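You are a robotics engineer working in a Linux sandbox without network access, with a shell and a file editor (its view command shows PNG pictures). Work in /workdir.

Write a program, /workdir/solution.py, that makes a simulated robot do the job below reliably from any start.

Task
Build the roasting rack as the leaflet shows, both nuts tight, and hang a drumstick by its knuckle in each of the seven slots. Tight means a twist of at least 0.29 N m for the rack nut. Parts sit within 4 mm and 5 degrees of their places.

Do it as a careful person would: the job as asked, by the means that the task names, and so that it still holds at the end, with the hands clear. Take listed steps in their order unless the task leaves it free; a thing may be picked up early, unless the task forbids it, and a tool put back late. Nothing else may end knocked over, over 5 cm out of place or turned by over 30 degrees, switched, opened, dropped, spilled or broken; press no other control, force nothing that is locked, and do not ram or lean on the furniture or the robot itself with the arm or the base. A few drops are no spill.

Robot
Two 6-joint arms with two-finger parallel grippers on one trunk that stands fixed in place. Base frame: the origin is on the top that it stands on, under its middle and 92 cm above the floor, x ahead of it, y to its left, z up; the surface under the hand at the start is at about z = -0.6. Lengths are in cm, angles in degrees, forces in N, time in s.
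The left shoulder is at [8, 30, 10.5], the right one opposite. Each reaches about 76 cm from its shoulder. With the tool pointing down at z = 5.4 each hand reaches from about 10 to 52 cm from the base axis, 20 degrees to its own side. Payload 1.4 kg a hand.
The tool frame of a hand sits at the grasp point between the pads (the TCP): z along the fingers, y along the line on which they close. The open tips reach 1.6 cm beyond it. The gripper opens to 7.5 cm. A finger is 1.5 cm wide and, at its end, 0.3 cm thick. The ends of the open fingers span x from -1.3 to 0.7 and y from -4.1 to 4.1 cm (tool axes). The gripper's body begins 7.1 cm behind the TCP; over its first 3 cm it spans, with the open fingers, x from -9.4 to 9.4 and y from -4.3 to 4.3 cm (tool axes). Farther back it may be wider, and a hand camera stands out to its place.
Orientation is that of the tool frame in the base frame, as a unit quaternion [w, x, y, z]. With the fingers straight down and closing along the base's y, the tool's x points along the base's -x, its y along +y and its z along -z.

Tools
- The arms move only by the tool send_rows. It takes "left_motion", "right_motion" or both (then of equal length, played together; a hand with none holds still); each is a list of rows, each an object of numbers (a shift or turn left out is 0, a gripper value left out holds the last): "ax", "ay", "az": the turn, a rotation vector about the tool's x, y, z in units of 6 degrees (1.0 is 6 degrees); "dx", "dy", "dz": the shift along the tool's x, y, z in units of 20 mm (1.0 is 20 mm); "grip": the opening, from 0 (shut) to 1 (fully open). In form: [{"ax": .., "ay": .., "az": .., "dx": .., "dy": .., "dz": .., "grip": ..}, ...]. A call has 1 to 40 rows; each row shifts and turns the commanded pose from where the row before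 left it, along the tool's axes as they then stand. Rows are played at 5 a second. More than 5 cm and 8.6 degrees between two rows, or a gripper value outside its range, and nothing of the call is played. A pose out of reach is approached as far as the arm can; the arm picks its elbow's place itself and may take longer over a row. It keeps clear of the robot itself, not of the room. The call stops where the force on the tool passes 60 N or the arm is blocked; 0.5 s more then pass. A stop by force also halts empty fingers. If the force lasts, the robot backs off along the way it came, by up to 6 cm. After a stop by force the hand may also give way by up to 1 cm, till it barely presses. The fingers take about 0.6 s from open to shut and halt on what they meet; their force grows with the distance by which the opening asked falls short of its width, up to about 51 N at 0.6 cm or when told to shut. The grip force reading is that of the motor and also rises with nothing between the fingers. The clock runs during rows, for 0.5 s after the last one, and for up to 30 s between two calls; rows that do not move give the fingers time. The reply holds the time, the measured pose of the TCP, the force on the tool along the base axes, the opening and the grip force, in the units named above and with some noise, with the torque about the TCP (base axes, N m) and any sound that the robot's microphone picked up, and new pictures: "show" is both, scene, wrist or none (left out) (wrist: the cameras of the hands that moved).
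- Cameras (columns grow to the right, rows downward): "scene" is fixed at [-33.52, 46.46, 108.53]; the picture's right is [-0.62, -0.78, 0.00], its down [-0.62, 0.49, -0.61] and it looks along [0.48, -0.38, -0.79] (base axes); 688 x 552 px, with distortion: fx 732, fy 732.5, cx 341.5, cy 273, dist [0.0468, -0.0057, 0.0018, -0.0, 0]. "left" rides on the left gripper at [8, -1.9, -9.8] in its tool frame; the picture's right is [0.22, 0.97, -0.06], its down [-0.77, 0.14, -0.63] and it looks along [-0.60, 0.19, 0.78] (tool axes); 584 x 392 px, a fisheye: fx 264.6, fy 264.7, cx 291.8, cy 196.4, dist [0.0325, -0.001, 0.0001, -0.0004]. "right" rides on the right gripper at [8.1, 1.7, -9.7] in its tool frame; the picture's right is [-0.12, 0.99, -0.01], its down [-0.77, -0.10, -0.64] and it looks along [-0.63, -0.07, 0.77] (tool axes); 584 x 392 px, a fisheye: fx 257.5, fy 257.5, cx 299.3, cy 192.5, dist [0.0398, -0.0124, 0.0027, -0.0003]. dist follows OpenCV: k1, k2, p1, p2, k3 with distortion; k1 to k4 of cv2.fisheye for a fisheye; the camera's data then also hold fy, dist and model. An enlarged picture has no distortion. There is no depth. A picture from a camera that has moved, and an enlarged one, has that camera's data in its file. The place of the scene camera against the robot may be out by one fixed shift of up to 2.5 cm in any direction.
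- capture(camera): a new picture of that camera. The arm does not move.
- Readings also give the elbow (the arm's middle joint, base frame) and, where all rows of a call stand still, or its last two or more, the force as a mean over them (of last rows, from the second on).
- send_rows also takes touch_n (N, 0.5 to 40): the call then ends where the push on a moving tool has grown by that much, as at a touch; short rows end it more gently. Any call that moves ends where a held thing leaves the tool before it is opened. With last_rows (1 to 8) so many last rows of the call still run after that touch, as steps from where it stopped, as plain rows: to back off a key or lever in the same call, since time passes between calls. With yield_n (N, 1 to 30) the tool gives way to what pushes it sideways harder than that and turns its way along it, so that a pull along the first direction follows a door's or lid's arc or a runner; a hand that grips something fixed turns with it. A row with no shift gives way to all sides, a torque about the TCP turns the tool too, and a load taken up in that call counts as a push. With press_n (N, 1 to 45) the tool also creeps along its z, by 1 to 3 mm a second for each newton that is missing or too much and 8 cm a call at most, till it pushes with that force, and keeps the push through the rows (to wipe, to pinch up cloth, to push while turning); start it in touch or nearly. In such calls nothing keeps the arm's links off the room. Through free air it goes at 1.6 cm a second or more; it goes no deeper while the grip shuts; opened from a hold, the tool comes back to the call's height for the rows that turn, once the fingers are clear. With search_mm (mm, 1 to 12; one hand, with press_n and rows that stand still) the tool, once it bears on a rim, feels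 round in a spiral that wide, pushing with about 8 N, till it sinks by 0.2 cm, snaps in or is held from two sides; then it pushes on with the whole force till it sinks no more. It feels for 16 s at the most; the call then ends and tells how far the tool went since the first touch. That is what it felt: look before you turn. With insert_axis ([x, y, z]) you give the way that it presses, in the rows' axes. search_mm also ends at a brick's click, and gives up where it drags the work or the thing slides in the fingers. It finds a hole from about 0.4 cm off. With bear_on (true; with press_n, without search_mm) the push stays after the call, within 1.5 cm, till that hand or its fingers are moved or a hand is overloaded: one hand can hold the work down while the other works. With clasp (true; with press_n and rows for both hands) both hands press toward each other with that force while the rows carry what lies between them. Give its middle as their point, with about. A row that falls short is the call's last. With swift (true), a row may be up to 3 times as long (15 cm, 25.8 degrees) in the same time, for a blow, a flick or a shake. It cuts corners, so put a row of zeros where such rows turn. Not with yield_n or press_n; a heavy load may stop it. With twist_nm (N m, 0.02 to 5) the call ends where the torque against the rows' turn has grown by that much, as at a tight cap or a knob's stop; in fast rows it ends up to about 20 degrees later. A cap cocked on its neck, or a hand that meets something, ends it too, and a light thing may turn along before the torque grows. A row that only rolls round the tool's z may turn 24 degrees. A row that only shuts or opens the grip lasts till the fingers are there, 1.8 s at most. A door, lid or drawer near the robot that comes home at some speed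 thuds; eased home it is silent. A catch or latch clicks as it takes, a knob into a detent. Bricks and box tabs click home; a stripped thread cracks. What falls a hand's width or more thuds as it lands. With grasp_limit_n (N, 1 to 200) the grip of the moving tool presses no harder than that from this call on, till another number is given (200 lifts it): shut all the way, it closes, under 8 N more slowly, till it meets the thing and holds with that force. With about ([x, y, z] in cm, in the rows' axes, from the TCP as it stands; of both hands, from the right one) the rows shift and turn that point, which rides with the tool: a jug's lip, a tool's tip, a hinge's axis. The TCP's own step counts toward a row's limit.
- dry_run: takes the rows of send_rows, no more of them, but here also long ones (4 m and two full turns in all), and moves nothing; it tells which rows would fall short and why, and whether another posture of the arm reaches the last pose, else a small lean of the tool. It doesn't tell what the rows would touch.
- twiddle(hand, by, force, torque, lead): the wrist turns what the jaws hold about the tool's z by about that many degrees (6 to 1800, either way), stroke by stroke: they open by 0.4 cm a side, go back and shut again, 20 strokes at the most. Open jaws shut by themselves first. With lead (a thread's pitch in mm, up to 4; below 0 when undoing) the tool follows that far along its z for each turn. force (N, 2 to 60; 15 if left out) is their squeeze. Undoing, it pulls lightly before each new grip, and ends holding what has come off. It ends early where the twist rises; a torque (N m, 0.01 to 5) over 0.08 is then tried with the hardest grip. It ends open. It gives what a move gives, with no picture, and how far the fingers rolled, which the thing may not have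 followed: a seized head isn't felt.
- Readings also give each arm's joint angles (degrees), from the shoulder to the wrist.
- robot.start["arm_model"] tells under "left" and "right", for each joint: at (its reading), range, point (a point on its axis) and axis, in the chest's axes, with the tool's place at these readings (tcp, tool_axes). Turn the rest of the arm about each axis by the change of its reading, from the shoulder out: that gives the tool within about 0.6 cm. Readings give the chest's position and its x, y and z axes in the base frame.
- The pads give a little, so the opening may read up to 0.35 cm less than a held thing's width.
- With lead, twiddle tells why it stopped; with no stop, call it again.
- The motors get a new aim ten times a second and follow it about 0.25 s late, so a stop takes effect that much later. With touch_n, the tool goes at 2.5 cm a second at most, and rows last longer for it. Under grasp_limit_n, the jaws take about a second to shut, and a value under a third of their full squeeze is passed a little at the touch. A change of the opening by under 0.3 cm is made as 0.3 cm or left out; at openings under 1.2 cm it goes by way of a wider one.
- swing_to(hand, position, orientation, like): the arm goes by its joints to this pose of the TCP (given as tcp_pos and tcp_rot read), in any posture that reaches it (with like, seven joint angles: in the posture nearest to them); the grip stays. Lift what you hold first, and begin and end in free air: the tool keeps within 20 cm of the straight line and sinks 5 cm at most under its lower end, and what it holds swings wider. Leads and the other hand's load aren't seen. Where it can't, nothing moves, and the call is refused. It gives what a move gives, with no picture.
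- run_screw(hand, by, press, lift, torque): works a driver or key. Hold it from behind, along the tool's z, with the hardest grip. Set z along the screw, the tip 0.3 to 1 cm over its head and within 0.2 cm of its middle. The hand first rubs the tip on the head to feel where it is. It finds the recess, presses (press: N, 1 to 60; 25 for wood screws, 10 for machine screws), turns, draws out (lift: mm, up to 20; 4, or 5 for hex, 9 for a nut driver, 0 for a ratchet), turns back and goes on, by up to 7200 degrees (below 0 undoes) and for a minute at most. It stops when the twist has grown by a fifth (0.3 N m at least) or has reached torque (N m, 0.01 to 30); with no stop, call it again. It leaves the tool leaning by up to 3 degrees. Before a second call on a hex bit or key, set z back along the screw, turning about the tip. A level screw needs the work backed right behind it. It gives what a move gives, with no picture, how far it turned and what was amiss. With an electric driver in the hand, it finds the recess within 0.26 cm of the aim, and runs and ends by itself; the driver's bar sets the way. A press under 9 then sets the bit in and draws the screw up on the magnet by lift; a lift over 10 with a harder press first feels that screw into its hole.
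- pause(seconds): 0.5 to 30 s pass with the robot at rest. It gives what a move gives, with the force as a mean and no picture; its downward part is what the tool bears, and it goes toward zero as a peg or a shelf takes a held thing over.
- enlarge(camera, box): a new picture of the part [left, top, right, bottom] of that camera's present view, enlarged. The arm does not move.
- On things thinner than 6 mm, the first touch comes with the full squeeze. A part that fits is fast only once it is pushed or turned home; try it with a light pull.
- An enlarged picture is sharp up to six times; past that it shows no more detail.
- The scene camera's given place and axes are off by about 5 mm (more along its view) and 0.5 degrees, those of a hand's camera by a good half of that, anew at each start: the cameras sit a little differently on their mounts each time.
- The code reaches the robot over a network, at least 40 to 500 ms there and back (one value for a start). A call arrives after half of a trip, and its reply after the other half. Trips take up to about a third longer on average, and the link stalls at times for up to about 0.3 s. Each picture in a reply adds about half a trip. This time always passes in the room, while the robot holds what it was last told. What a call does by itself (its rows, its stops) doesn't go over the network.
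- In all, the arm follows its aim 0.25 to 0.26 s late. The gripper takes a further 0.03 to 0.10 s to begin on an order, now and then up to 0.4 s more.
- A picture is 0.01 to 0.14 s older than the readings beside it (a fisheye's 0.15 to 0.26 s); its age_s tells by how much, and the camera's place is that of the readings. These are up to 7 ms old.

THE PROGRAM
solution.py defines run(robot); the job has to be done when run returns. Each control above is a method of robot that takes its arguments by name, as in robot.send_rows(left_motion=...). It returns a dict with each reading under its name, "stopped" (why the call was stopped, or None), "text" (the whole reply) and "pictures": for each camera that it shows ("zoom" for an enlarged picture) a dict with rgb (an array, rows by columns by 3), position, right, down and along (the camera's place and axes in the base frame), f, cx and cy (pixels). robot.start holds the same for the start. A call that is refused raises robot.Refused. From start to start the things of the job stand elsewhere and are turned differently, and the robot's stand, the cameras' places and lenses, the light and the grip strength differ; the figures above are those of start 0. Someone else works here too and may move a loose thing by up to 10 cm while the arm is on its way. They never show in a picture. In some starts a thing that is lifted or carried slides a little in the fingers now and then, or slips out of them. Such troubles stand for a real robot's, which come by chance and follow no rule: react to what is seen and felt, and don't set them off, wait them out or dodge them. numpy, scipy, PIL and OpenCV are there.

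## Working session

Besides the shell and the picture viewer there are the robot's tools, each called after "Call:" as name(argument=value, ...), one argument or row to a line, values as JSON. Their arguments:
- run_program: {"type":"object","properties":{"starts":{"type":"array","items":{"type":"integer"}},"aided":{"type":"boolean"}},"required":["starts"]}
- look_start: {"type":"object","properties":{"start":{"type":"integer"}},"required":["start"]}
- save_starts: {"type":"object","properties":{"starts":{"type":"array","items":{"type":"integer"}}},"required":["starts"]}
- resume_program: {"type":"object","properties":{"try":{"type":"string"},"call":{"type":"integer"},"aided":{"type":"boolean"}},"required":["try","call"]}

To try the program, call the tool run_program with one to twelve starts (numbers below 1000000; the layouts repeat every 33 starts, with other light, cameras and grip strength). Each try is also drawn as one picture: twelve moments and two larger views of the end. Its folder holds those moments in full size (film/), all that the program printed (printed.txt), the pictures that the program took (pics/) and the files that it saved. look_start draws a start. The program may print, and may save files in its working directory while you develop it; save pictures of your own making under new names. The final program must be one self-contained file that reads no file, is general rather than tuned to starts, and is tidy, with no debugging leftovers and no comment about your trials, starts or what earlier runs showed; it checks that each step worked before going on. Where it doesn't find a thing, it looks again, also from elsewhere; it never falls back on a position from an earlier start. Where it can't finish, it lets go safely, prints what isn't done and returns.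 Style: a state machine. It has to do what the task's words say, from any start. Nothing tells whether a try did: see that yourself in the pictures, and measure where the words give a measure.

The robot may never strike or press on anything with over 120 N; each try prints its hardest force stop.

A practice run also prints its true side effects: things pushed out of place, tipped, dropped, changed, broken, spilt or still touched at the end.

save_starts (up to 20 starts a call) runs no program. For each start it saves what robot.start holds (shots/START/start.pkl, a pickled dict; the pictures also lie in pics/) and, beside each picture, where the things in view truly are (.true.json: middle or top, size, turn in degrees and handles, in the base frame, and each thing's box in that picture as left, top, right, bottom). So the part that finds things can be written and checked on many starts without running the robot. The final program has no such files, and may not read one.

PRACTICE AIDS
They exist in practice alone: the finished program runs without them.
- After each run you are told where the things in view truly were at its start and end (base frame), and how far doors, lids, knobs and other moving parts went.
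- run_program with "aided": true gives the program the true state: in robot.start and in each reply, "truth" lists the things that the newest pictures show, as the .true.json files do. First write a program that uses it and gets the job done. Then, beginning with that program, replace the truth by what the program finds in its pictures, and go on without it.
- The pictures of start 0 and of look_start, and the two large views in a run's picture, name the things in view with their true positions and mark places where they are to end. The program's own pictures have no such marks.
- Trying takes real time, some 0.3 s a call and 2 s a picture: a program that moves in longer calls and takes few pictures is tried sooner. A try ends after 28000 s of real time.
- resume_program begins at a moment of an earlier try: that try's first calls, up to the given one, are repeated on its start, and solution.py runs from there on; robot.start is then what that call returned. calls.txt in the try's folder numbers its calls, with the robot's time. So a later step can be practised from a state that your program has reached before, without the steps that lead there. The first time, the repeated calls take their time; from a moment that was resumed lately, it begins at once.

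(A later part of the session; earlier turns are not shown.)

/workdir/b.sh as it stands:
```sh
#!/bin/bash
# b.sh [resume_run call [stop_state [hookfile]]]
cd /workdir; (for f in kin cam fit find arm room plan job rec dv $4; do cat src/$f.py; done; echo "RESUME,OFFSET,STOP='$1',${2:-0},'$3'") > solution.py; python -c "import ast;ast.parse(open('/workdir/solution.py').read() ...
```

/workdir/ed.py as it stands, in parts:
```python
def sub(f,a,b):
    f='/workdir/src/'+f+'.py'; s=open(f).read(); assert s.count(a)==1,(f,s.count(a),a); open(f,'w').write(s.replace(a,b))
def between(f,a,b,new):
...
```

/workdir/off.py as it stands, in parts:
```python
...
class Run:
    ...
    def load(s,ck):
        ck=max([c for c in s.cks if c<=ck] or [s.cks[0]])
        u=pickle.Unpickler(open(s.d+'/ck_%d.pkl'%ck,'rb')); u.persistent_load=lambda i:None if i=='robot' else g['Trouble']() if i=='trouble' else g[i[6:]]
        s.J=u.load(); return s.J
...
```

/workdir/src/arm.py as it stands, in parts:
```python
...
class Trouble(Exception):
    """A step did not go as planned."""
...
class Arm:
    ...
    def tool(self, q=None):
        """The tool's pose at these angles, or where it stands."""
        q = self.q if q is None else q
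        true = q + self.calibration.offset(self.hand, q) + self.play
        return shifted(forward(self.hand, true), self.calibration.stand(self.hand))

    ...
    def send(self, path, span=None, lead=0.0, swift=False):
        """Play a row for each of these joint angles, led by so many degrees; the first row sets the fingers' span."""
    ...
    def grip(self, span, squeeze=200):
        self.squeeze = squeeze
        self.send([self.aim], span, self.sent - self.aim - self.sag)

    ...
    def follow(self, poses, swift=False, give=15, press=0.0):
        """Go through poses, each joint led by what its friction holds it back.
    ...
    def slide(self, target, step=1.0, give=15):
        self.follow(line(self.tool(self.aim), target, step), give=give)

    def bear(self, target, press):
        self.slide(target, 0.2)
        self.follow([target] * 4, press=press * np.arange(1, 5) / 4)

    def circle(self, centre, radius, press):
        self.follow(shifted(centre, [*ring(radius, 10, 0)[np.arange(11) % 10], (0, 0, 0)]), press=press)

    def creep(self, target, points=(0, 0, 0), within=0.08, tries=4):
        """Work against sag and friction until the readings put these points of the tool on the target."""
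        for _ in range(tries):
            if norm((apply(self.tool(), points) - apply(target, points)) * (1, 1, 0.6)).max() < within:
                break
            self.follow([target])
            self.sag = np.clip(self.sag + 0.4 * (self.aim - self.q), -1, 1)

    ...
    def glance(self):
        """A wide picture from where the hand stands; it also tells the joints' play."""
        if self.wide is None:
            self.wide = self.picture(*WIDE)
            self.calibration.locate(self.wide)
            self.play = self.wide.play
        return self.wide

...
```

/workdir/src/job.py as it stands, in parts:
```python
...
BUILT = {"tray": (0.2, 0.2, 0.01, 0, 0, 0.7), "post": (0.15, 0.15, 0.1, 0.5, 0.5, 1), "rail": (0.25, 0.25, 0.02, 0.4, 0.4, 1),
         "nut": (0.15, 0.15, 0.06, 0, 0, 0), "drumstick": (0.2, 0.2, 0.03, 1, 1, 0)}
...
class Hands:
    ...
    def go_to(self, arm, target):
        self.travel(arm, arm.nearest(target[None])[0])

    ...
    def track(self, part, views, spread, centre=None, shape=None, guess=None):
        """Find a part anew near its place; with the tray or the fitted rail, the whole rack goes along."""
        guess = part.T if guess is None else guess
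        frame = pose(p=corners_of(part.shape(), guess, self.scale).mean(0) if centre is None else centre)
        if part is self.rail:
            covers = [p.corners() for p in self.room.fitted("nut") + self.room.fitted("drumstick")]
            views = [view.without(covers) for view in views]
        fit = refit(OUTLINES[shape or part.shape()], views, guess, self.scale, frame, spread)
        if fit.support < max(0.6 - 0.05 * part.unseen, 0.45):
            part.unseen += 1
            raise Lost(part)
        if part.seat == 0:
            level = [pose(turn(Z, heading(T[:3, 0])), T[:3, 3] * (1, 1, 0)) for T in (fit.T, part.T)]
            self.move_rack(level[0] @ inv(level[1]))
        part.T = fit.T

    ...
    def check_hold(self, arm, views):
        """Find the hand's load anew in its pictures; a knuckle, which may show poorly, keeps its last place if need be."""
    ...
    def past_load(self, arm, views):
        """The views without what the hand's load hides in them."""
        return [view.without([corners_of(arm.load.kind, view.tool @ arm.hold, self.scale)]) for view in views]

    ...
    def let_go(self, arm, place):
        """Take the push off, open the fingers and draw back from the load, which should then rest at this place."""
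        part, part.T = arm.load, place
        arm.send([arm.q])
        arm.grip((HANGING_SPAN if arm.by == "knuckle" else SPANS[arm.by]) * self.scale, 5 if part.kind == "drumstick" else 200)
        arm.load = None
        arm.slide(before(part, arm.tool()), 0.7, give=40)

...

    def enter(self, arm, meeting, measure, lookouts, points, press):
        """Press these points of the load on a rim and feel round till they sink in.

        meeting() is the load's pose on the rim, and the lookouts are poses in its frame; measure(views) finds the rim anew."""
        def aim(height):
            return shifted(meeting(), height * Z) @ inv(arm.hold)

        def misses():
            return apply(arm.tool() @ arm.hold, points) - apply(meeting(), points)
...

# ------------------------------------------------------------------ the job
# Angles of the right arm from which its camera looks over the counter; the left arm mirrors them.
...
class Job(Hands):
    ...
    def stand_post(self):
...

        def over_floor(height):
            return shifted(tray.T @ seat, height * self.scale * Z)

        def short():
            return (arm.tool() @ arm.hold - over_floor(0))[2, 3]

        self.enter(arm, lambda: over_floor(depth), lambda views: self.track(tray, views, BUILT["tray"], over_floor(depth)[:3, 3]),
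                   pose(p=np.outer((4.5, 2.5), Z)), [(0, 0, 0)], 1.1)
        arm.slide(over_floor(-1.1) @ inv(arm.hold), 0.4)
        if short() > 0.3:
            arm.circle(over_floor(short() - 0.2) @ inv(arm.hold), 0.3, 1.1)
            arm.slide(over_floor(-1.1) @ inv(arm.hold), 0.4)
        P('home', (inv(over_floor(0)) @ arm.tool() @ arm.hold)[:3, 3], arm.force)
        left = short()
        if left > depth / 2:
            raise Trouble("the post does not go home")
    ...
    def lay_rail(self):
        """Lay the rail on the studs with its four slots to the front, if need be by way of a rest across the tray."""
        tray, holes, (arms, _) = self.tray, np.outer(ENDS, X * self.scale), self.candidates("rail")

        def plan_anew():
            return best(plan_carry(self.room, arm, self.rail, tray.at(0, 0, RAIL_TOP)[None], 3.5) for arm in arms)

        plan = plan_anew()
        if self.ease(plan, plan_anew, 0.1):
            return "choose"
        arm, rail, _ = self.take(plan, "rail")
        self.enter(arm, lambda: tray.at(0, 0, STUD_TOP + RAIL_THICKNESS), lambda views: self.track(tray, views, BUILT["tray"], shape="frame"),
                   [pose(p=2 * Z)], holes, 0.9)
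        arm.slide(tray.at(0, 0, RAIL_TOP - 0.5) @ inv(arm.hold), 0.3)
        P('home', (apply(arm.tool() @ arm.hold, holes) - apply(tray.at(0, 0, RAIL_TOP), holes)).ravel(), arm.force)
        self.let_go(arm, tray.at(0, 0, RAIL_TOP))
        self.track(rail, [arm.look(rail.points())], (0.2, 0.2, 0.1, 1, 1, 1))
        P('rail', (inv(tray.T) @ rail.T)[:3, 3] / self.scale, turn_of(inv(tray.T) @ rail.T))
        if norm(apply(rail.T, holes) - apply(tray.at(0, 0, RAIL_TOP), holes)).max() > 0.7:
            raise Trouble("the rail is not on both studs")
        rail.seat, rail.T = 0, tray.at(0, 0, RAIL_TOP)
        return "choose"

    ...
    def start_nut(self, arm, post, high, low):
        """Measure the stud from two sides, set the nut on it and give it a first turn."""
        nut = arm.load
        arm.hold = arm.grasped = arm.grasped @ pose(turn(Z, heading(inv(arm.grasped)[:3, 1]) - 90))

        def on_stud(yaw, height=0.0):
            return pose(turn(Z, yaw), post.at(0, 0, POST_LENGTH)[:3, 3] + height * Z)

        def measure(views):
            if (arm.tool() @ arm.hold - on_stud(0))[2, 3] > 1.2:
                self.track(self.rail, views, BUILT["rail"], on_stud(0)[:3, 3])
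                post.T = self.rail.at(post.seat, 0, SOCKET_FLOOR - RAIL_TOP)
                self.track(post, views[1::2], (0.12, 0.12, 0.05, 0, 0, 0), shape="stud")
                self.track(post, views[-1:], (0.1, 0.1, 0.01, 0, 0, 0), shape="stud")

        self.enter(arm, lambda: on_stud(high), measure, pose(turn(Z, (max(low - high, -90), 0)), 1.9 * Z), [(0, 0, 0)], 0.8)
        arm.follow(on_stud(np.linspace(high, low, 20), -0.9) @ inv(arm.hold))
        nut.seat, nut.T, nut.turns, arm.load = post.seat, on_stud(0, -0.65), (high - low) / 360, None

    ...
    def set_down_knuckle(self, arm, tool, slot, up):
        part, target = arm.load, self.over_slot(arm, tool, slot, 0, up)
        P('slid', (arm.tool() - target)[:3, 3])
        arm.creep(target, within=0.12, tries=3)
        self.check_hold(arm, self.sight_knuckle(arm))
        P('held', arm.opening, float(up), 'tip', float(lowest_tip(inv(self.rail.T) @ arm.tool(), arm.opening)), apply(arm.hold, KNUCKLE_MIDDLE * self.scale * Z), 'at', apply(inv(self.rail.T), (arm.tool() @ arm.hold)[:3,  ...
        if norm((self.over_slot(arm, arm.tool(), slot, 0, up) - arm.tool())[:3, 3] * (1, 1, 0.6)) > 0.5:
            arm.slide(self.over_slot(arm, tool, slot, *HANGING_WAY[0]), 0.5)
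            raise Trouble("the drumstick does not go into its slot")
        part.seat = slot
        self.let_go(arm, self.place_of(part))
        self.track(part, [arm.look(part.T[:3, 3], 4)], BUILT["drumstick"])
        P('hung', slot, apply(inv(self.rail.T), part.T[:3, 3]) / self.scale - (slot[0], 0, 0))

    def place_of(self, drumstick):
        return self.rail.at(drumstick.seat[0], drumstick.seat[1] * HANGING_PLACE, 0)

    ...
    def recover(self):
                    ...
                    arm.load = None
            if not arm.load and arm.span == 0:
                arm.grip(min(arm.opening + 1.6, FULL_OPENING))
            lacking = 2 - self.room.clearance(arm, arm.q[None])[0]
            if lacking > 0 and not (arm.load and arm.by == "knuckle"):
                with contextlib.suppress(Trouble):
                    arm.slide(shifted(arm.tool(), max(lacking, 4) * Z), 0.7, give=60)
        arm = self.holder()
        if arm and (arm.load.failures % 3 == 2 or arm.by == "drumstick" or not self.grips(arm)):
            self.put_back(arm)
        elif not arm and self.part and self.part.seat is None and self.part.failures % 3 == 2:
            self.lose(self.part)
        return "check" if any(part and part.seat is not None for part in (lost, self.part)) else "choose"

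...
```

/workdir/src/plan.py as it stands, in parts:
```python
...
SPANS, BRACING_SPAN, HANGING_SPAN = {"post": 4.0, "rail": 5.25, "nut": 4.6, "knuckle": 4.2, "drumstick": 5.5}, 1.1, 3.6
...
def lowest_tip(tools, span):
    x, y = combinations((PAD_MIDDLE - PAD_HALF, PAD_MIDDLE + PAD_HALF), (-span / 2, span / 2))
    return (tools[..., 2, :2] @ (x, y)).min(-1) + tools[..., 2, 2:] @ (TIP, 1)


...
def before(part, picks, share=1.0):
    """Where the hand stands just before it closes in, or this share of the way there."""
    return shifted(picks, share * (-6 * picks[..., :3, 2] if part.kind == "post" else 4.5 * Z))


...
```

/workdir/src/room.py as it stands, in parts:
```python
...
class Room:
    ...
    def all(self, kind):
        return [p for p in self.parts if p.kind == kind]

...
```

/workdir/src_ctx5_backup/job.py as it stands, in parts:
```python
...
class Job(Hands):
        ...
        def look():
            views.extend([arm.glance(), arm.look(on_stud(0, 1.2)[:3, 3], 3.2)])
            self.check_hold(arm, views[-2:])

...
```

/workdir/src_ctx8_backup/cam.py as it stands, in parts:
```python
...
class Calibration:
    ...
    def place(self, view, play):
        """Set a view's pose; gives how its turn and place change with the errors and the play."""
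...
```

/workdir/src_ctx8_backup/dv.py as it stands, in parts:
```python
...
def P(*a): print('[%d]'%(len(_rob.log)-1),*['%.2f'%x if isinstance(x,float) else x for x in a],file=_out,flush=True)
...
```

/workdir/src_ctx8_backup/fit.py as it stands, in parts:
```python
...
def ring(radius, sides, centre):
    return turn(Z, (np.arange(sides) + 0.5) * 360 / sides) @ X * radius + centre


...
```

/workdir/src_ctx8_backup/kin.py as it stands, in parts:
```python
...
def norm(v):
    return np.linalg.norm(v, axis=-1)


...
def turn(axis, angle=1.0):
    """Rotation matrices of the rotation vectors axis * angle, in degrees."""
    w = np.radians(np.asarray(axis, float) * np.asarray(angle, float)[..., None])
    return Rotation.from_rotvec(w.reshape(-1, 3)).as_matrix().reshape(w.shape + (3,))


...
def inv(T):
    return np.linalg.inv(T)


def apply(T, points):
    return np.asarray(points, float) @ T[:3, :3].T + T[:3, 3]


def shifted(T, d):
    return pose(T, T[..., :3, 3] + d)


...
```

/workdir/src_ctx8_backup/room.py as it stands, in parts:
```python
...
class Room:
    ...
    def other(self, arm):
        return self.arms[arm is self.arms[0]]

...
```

```bash
cd /workdir && cp -r src src_ctx9_backup && cat ed.py && cat > /tmp/e.py <<'E'
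import sys; sys.path.insert(0,'/workdir')
from ed import *
s=open('/workdir/src/job.py').read()
a=s.index("    def enter(self"); b=s.index("# ------------------------------------------------------------------ the job")
s=s[:a]+'''    def enter(self, arm, meeting, measure, lookouts, points, press, depth):
        """Press these points of the load on a rim, at the measured place and then round it, till they sink in so deep.

        meeting() is the load's pose on the rim, and the lookouts are poses in its frame; measure(views) finds the rim anew."""
        def aim(height, aside=0):
            return shifted(meeting(), height * Z + aside) @ inv(arm.hold)

        def misses():
            return apply(arm.tool() @ arm.hold, points) - apply(meeting(), points)

        def sight():
            return [arm.glance(), arm.look([apply(T, points) for T in (meeting(), arm.tool() @ arm.hold)], 3)]

        def line_up():
            views = []
            for lookout in lookouts:
                self.go_to(arm, meeting() @ lookout @ inv(arm.hold))
                views += sight()
            self.check_hold(arm, views)
            measure(self.past_load(arm, views))
            arm.slide(aim(0.6), 0.4)
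            for _ in range(3):
                arm.creep(aim(0.4), apply(arm.hold, points), 0.06)
                measure(self.past_load(arm, sight()))
                P('above', misses().ravel(), 'sag', arm.sag)
                if norm(misses()[:, :2]).max() < 0.1:
                    break
            if norm(misses()[:, :2]).max() > 0.45:
                raise Trouble(f"the {arm.load.kind} does not get over its place")

        def sinks(aside, radii):
            arm.bear(aim(-0.2, aside), press - 0.2)
            for radius in radii:
                if radius:
                    arm.circle(aim(-0.2, aside), radius, press - 0.2)
                P('circled' if radius else 'below', misses().ravel(), arm.force)
                if misses()[:, 2].mean() < -0.8 * depth:
                    arm.follow([aim(-press, aside)] * 2)
                    P('pushed', misses().ravel(), arm.force)
                if misses()[:, 2].max() < -depth:
                    return True
            return False

        for reach in (0.25, 0.17, 0.4):
            line_up()
            if sinks(0, (0, 0.25, 0.4, 0.6)):
                return
            for spot in ring(reach, 6, 0)[[0, 3, 1, 4, 2, 5]] @ turn(Z, self.room.random.uniform(0, 360)):
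                arm.slide(aim(0.6, spot), 0.3)
                arm.creep(aim(0.4, spot), apply(arm.hold, points), 0.07, 3)
                P('peck', spot, misses().ravel())
                if sinks(spot, (0, 0.3)):
                    return
            arm.grasped = shifted(arm.grasped, -max(misses()[:, 2].min() - 0.1, 0) * arm.tool()[2, :3])
            arm.slide(aim(2), 0.5, give=40)
        raise Trouble(f"the {arm.load.kind} does not go in")


'''+s[b:]
open('/workdir/src/job.py','w').write(s)
sub('job','[(0, 0, 0)], 1.1)','[(0, 0, 0)], 1.1, 0.63)')
sub('job','holes, 0.9)','holes, 0.9, 0.5)')
sub('job','[(0, 0, 0)], 0.8)','[(0, 0, 0)], 0.8, 0.28)')
sub('job','''        if fit.support < max(0.6 - 0.05 * part.unseen, 0.45):
''','''        taken = any(norm((other.T - fit.T)[:3, 3]) < 0.8 for other in self.room.all(part.kind) if other is not part)
        if taken or fit.support < max(0.6 - 0.05 * part.unseen, 0.45):
''')
sub('job','''        if arm and (arm.load.failures % 3 == 2 or arm.by''','''        if arm and (arm.load.failures % 3 == 2 and arm.by != "post" or arm.by''')
sub('job','''        part.seat = slot
        self.let_go(arm, self.place_of(part))
        self.track(part,''','''        part.seat = slot
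        self.settle(arm, part)
        self.track(part,''')
sub('job','''    def place_of(self, drumstick):''','''    def settle(self, arm, part):
        """Let the knuckle down on the rail. From there it may glide on, so the fingertips stop it and nudge it to its place."""
        part.T, arm.load = self.place_of(part), None
        arm.send([arm.q])
        arm.grip(arm.opening + 0.9, 5)
        arm.grip(0, 3.5)
        with contextlib.suppress(Lost):
            for _ in range(3):
                views = [arm.glance(), arm.look(part.T[:3, 3], 4)]
                self.track(self.rail, views, BUILT["rail"], part.T[:3, 3])
                self.track(part, views, BUILT["drumstick"])
                off = (inv(self.place_of(part)) @ part.T)[1, 3]
                P('caught', float(off * part.seat[1]), arm.opening, arm.grip_force, 'tip', float(lowest_tip(inv(self.rail.T) @ arm.tool(), arm.opening)))
                if -0.25 < off * part.seat[1] < 0.2:
                    break
                arm.slide(shifted(arm.tool(), 0.1 * Z - off * self.rail.T[:3, 1]), 0.3)
        arm.grip(HANGING_SPAN * self.scale, 5)
        arm.slide(before(part, arm.tool()), 0.7, give=40)

    def place_of(self, drumstick):''')
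E
python /tmp/e.py && sed -n '/^def ring/,/^$/p' src/*.py | head -4; sed -n '/    def all/,/^$/p' src/room.py; sed -n '62,150p' src/plan.py
```

```text
def sub(f,a,b):
    f='/workdir/src/'+f+'.py'; s=open(f).read(); assert s.count(a)==1,(f,s.count(a),a); open(f,'w').write(s.replace(a,b))
def between(f,a,b,new):
    """replace from the start of a up to the start of b"""
    f='/workdir/src/'+f+'.py'; s=open(f).read(); assert s.count(a)==1,(f,s.count(a),a); i=s.index(a); j=s.index(b,i+1) if b else len(s); open(f,'w').write(s[:i]+new+s[j:])
def ring(radius, sides, centre):
    return turn(Z, (np.arange(sides) + 0.5) * 360 / sides) @ X * radius + centre

    def all(self, kind):
        return [p for p in self.parts if p.kind == kind]

        def allowed(q, margin):
            needed = (room - 0.3 + 0.05 * margin * effort(q[:, None], ends)[..., None]).min(1)
            return (self.gaps(arm, q, beside=beside).min(2) > np.minimum(needed, margin)).all(1)



def spun(part, R, places, step=30):
    """Poses in which a part, tilted like R and turned any way round, rests with its middle on one of these places."""
    poses = pose(turn(Z, range(0, 360, step)) @ R) @ pose(p=-part.balls[:, :3].mean(0))
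    return np.concatenate([shifted(poses, place - np.outer(underside(part, poses), Z)) for place in places])


def stopovers(room, part, tray):
    """Free poses in which a part can be set down to be taken anew; a nut that has tipped gets nearer to upright."""
    if part.kind == "rail":
        yaw, x, along = combinations([*range(45, 136, 15), *range(-135, -44, 15)], (-5, 0, 5), (-4.5, -2, 0, 2, 4.5))
        stops = tray.at(0, 0, TRAY_RIM + RAIL_THICKNESS) @ pose(turn(Z, yaw), np.outer(x, X)) @ pose(p=np.outer(along, X))
        holders = inv(stops)[:, :2] @ np.transpose([post.home[:, 3] for post in room.fitted("post")])
        return room.vacant(part, stops[(abs(holders) > RAIL_HALF[:, None] * part.scale + 2).any(1).all(1)], [tray])
    places = [footing(part, T) for T in [part.T] + [p.home for p in room.fitted(part.kind)]]
    if part.kind == "drumstick":
        return room.vacant(part, spun(part, part.T[:3, :3], [*places, *ring(5, 4, places[0])], 45))
    R = turn(Y, 90 * (part.T[2, 2] < -0.5)) if part.kind == "nut" else part.T[:3, :3]
    return room.vacant(part, spun(part, R, [*places, tray.at(0, 0, TRAY_FLOOR)[:3, 3]]))


def across(drumstick, along, side, lean, roll):
    """Tool poses that close across a lying drumstick, so far along it."""
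    T, depth = drumstick.T, tip_depth(0.95 * drumstick.scale - abs(roll) / 70, lean)
    spots = apply(T, np.outer(along, drumstick.scale * Z))
    return pose(turn(T[:3, 2], roll), spots) @ leaning(heading(np.outer(side, T[:3, 2])), lean, np.zeros(3), depth)


def grasps(part):
    """Tool poses, in the frame of a resting part, by which it can be carried, and what speaks against each."""
    T, s, floor = part.T, part.scale, underside(part, part.T)
    if part.kind == "post":
        yaw, lean, height = combinations(range(0, 360, 90), (-110, -90, *range(-50, 61, 10), 90, 110), (4, 7.5, 10.5, 12.3))
        picks = T @ leaning(yaw, lean, np.outer(height, Z * s), 1.4)
        against = abs(lean - 10) / 300 + np.clip((abs(lean) - 40) / 25, 0, 0.7) + 99 * ((abs(lean) <= 60) & (height < 10))
    elif part.kind == "drumstick":
        side, lean, roll = combinations((1, -1), range(-50, 51, 10), range(-24, 25, 8))
        picks, against = across(part, -7.0, side, lean, roll), abs(lean) / 200 + abs(roll) / 100
    elif part.kind == "nut":
        yaw, lean = combinations(range(0, 360, 30), range(-180, 180, 10))
        picks = T @ leaning(yaw, lean, Z * 1.15 * s, 0.9)
        against = abs(picks[:, 2, 1]) + abs(picks[:, 2, 0]) / 4
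    else:
        yaw, lean, tab = combinations((90, -90), range(0, 51, 10), (-1, 0, 1))
        spots = np.c_[tab * SLOT_PITCH / 2, np.where(tab, 2.35, -2.35), np.full(len(tab), -RAIL_THICKNESS / 2)]
        picks, raised = T @ leaning(yaw, lean, spots * s, tip_depth(1.1 * s, lean)), T[2, 3] > 1.5
        floor, against = floor * (not raised), 0.1 * abs(tab) + (abs(lean - 25) / 200 if raised else lean / 5)
    return inv(T) @ shifted(picks, np.outer(np.maximum(floor + 0.08 - lowest_tip(picks, WIDTHS[part.kind]), 0), Z)), against


def before(part, picks, share=1.0):
    """Where the hand stands just before it closes in, or this share of the way there."""
    return shifted(picks, share * (-6 * picks[..., :3, 2] if part.kind == "post" else 4.5 * Z))


def raising(drumstick):
    """The shifts of the knuckle that raise a lying drumstick about its thick end; close to an arm's foot, they lead straight up."""
    T, radius = drumstick.T, (8.4 + KNUCKLE_MIDDLE) * drumstick.scale
    arc = np.linspace(math.asin(np.clip(T[2, 2], 0, 0.93)), math.asin(0.93), 12)
    roomy = min(norm(T[:2, 3] - foot(hand)[:2]) for hand in SIDE) > 15
    rises = radius * (np.outer(np.cos(arc), unit(T[:3, 2] * (1, 1, 0)) * roomy) + np.outer(np.sin(arc), Z))
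    return rises - rises[0]


def merit_of(comfort):
    """A grasp with little room counts as much worse, and one with none as hopeless."""
    return comfort - 3 * np.maximum(0.25 - comfort, 0) - 9 * (comfort <= 0)


def pick_comfort(room, arm, part, picks, by, then=()):
    stages = [before(part, picks, share) for share in (0, 1, 0.33, 0.67)] + [shifted(picks, shift) for shift in then]
    return room.comfort(arm, stages, SPANS[by] * part.scale, [part], give=np.repeat((0, 35), (4, len(then))))


def plan_carry(room, arm, part, goals, rise, worth=0.0):
    """The grasp and the goal that suit best for setting a part down from so far above."""
    if arm.load:
        holds, against, comfort = inv(arm.hold)[None], np.zeros(1), np.ones(1)
    else:
        holds, against = grasps(part)
        holds, against = holds[against < 9], against[against < 9]
        comfort = pick_comfort(room, arm, part, part.T @ holds, part.kind)
    comfort = np.repeat(comfort[:, None], len(goals), 1)
    live = np.nonzero(comfort > 0)
    ends = goals[live[1]] @ holds[live[0]]
    comfort[live] = np.minimum(comfort[live], room.comfort(arm, [ends, shifted(ends, rise * Z)], WIDTHS[part.kind] + 1, [part]))
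    merit = merit_of(comfort) + worth - (against + room.whim(part, len(holds)))[:, None]
    k, goal = np.unravel_index(merit.argmax(), merit.shape)
```

```bash
cd /workdir; ./b.sh && timeout 400 python dry.py 17 2>&1 | tail -5 | cut -c1-200
```

```text
17 pR1.0 pL0.6 rR1.0 nR2.2 nL1.9 kR1.2 kR1.1 kR1.0 kR0.7 kR0.8 kR0.8 kL0.3 st ['150b', '120b']  up 16 [ 0.9 -0.4  2.8  2.6  2.2  2.1] lim 0 18s 
```

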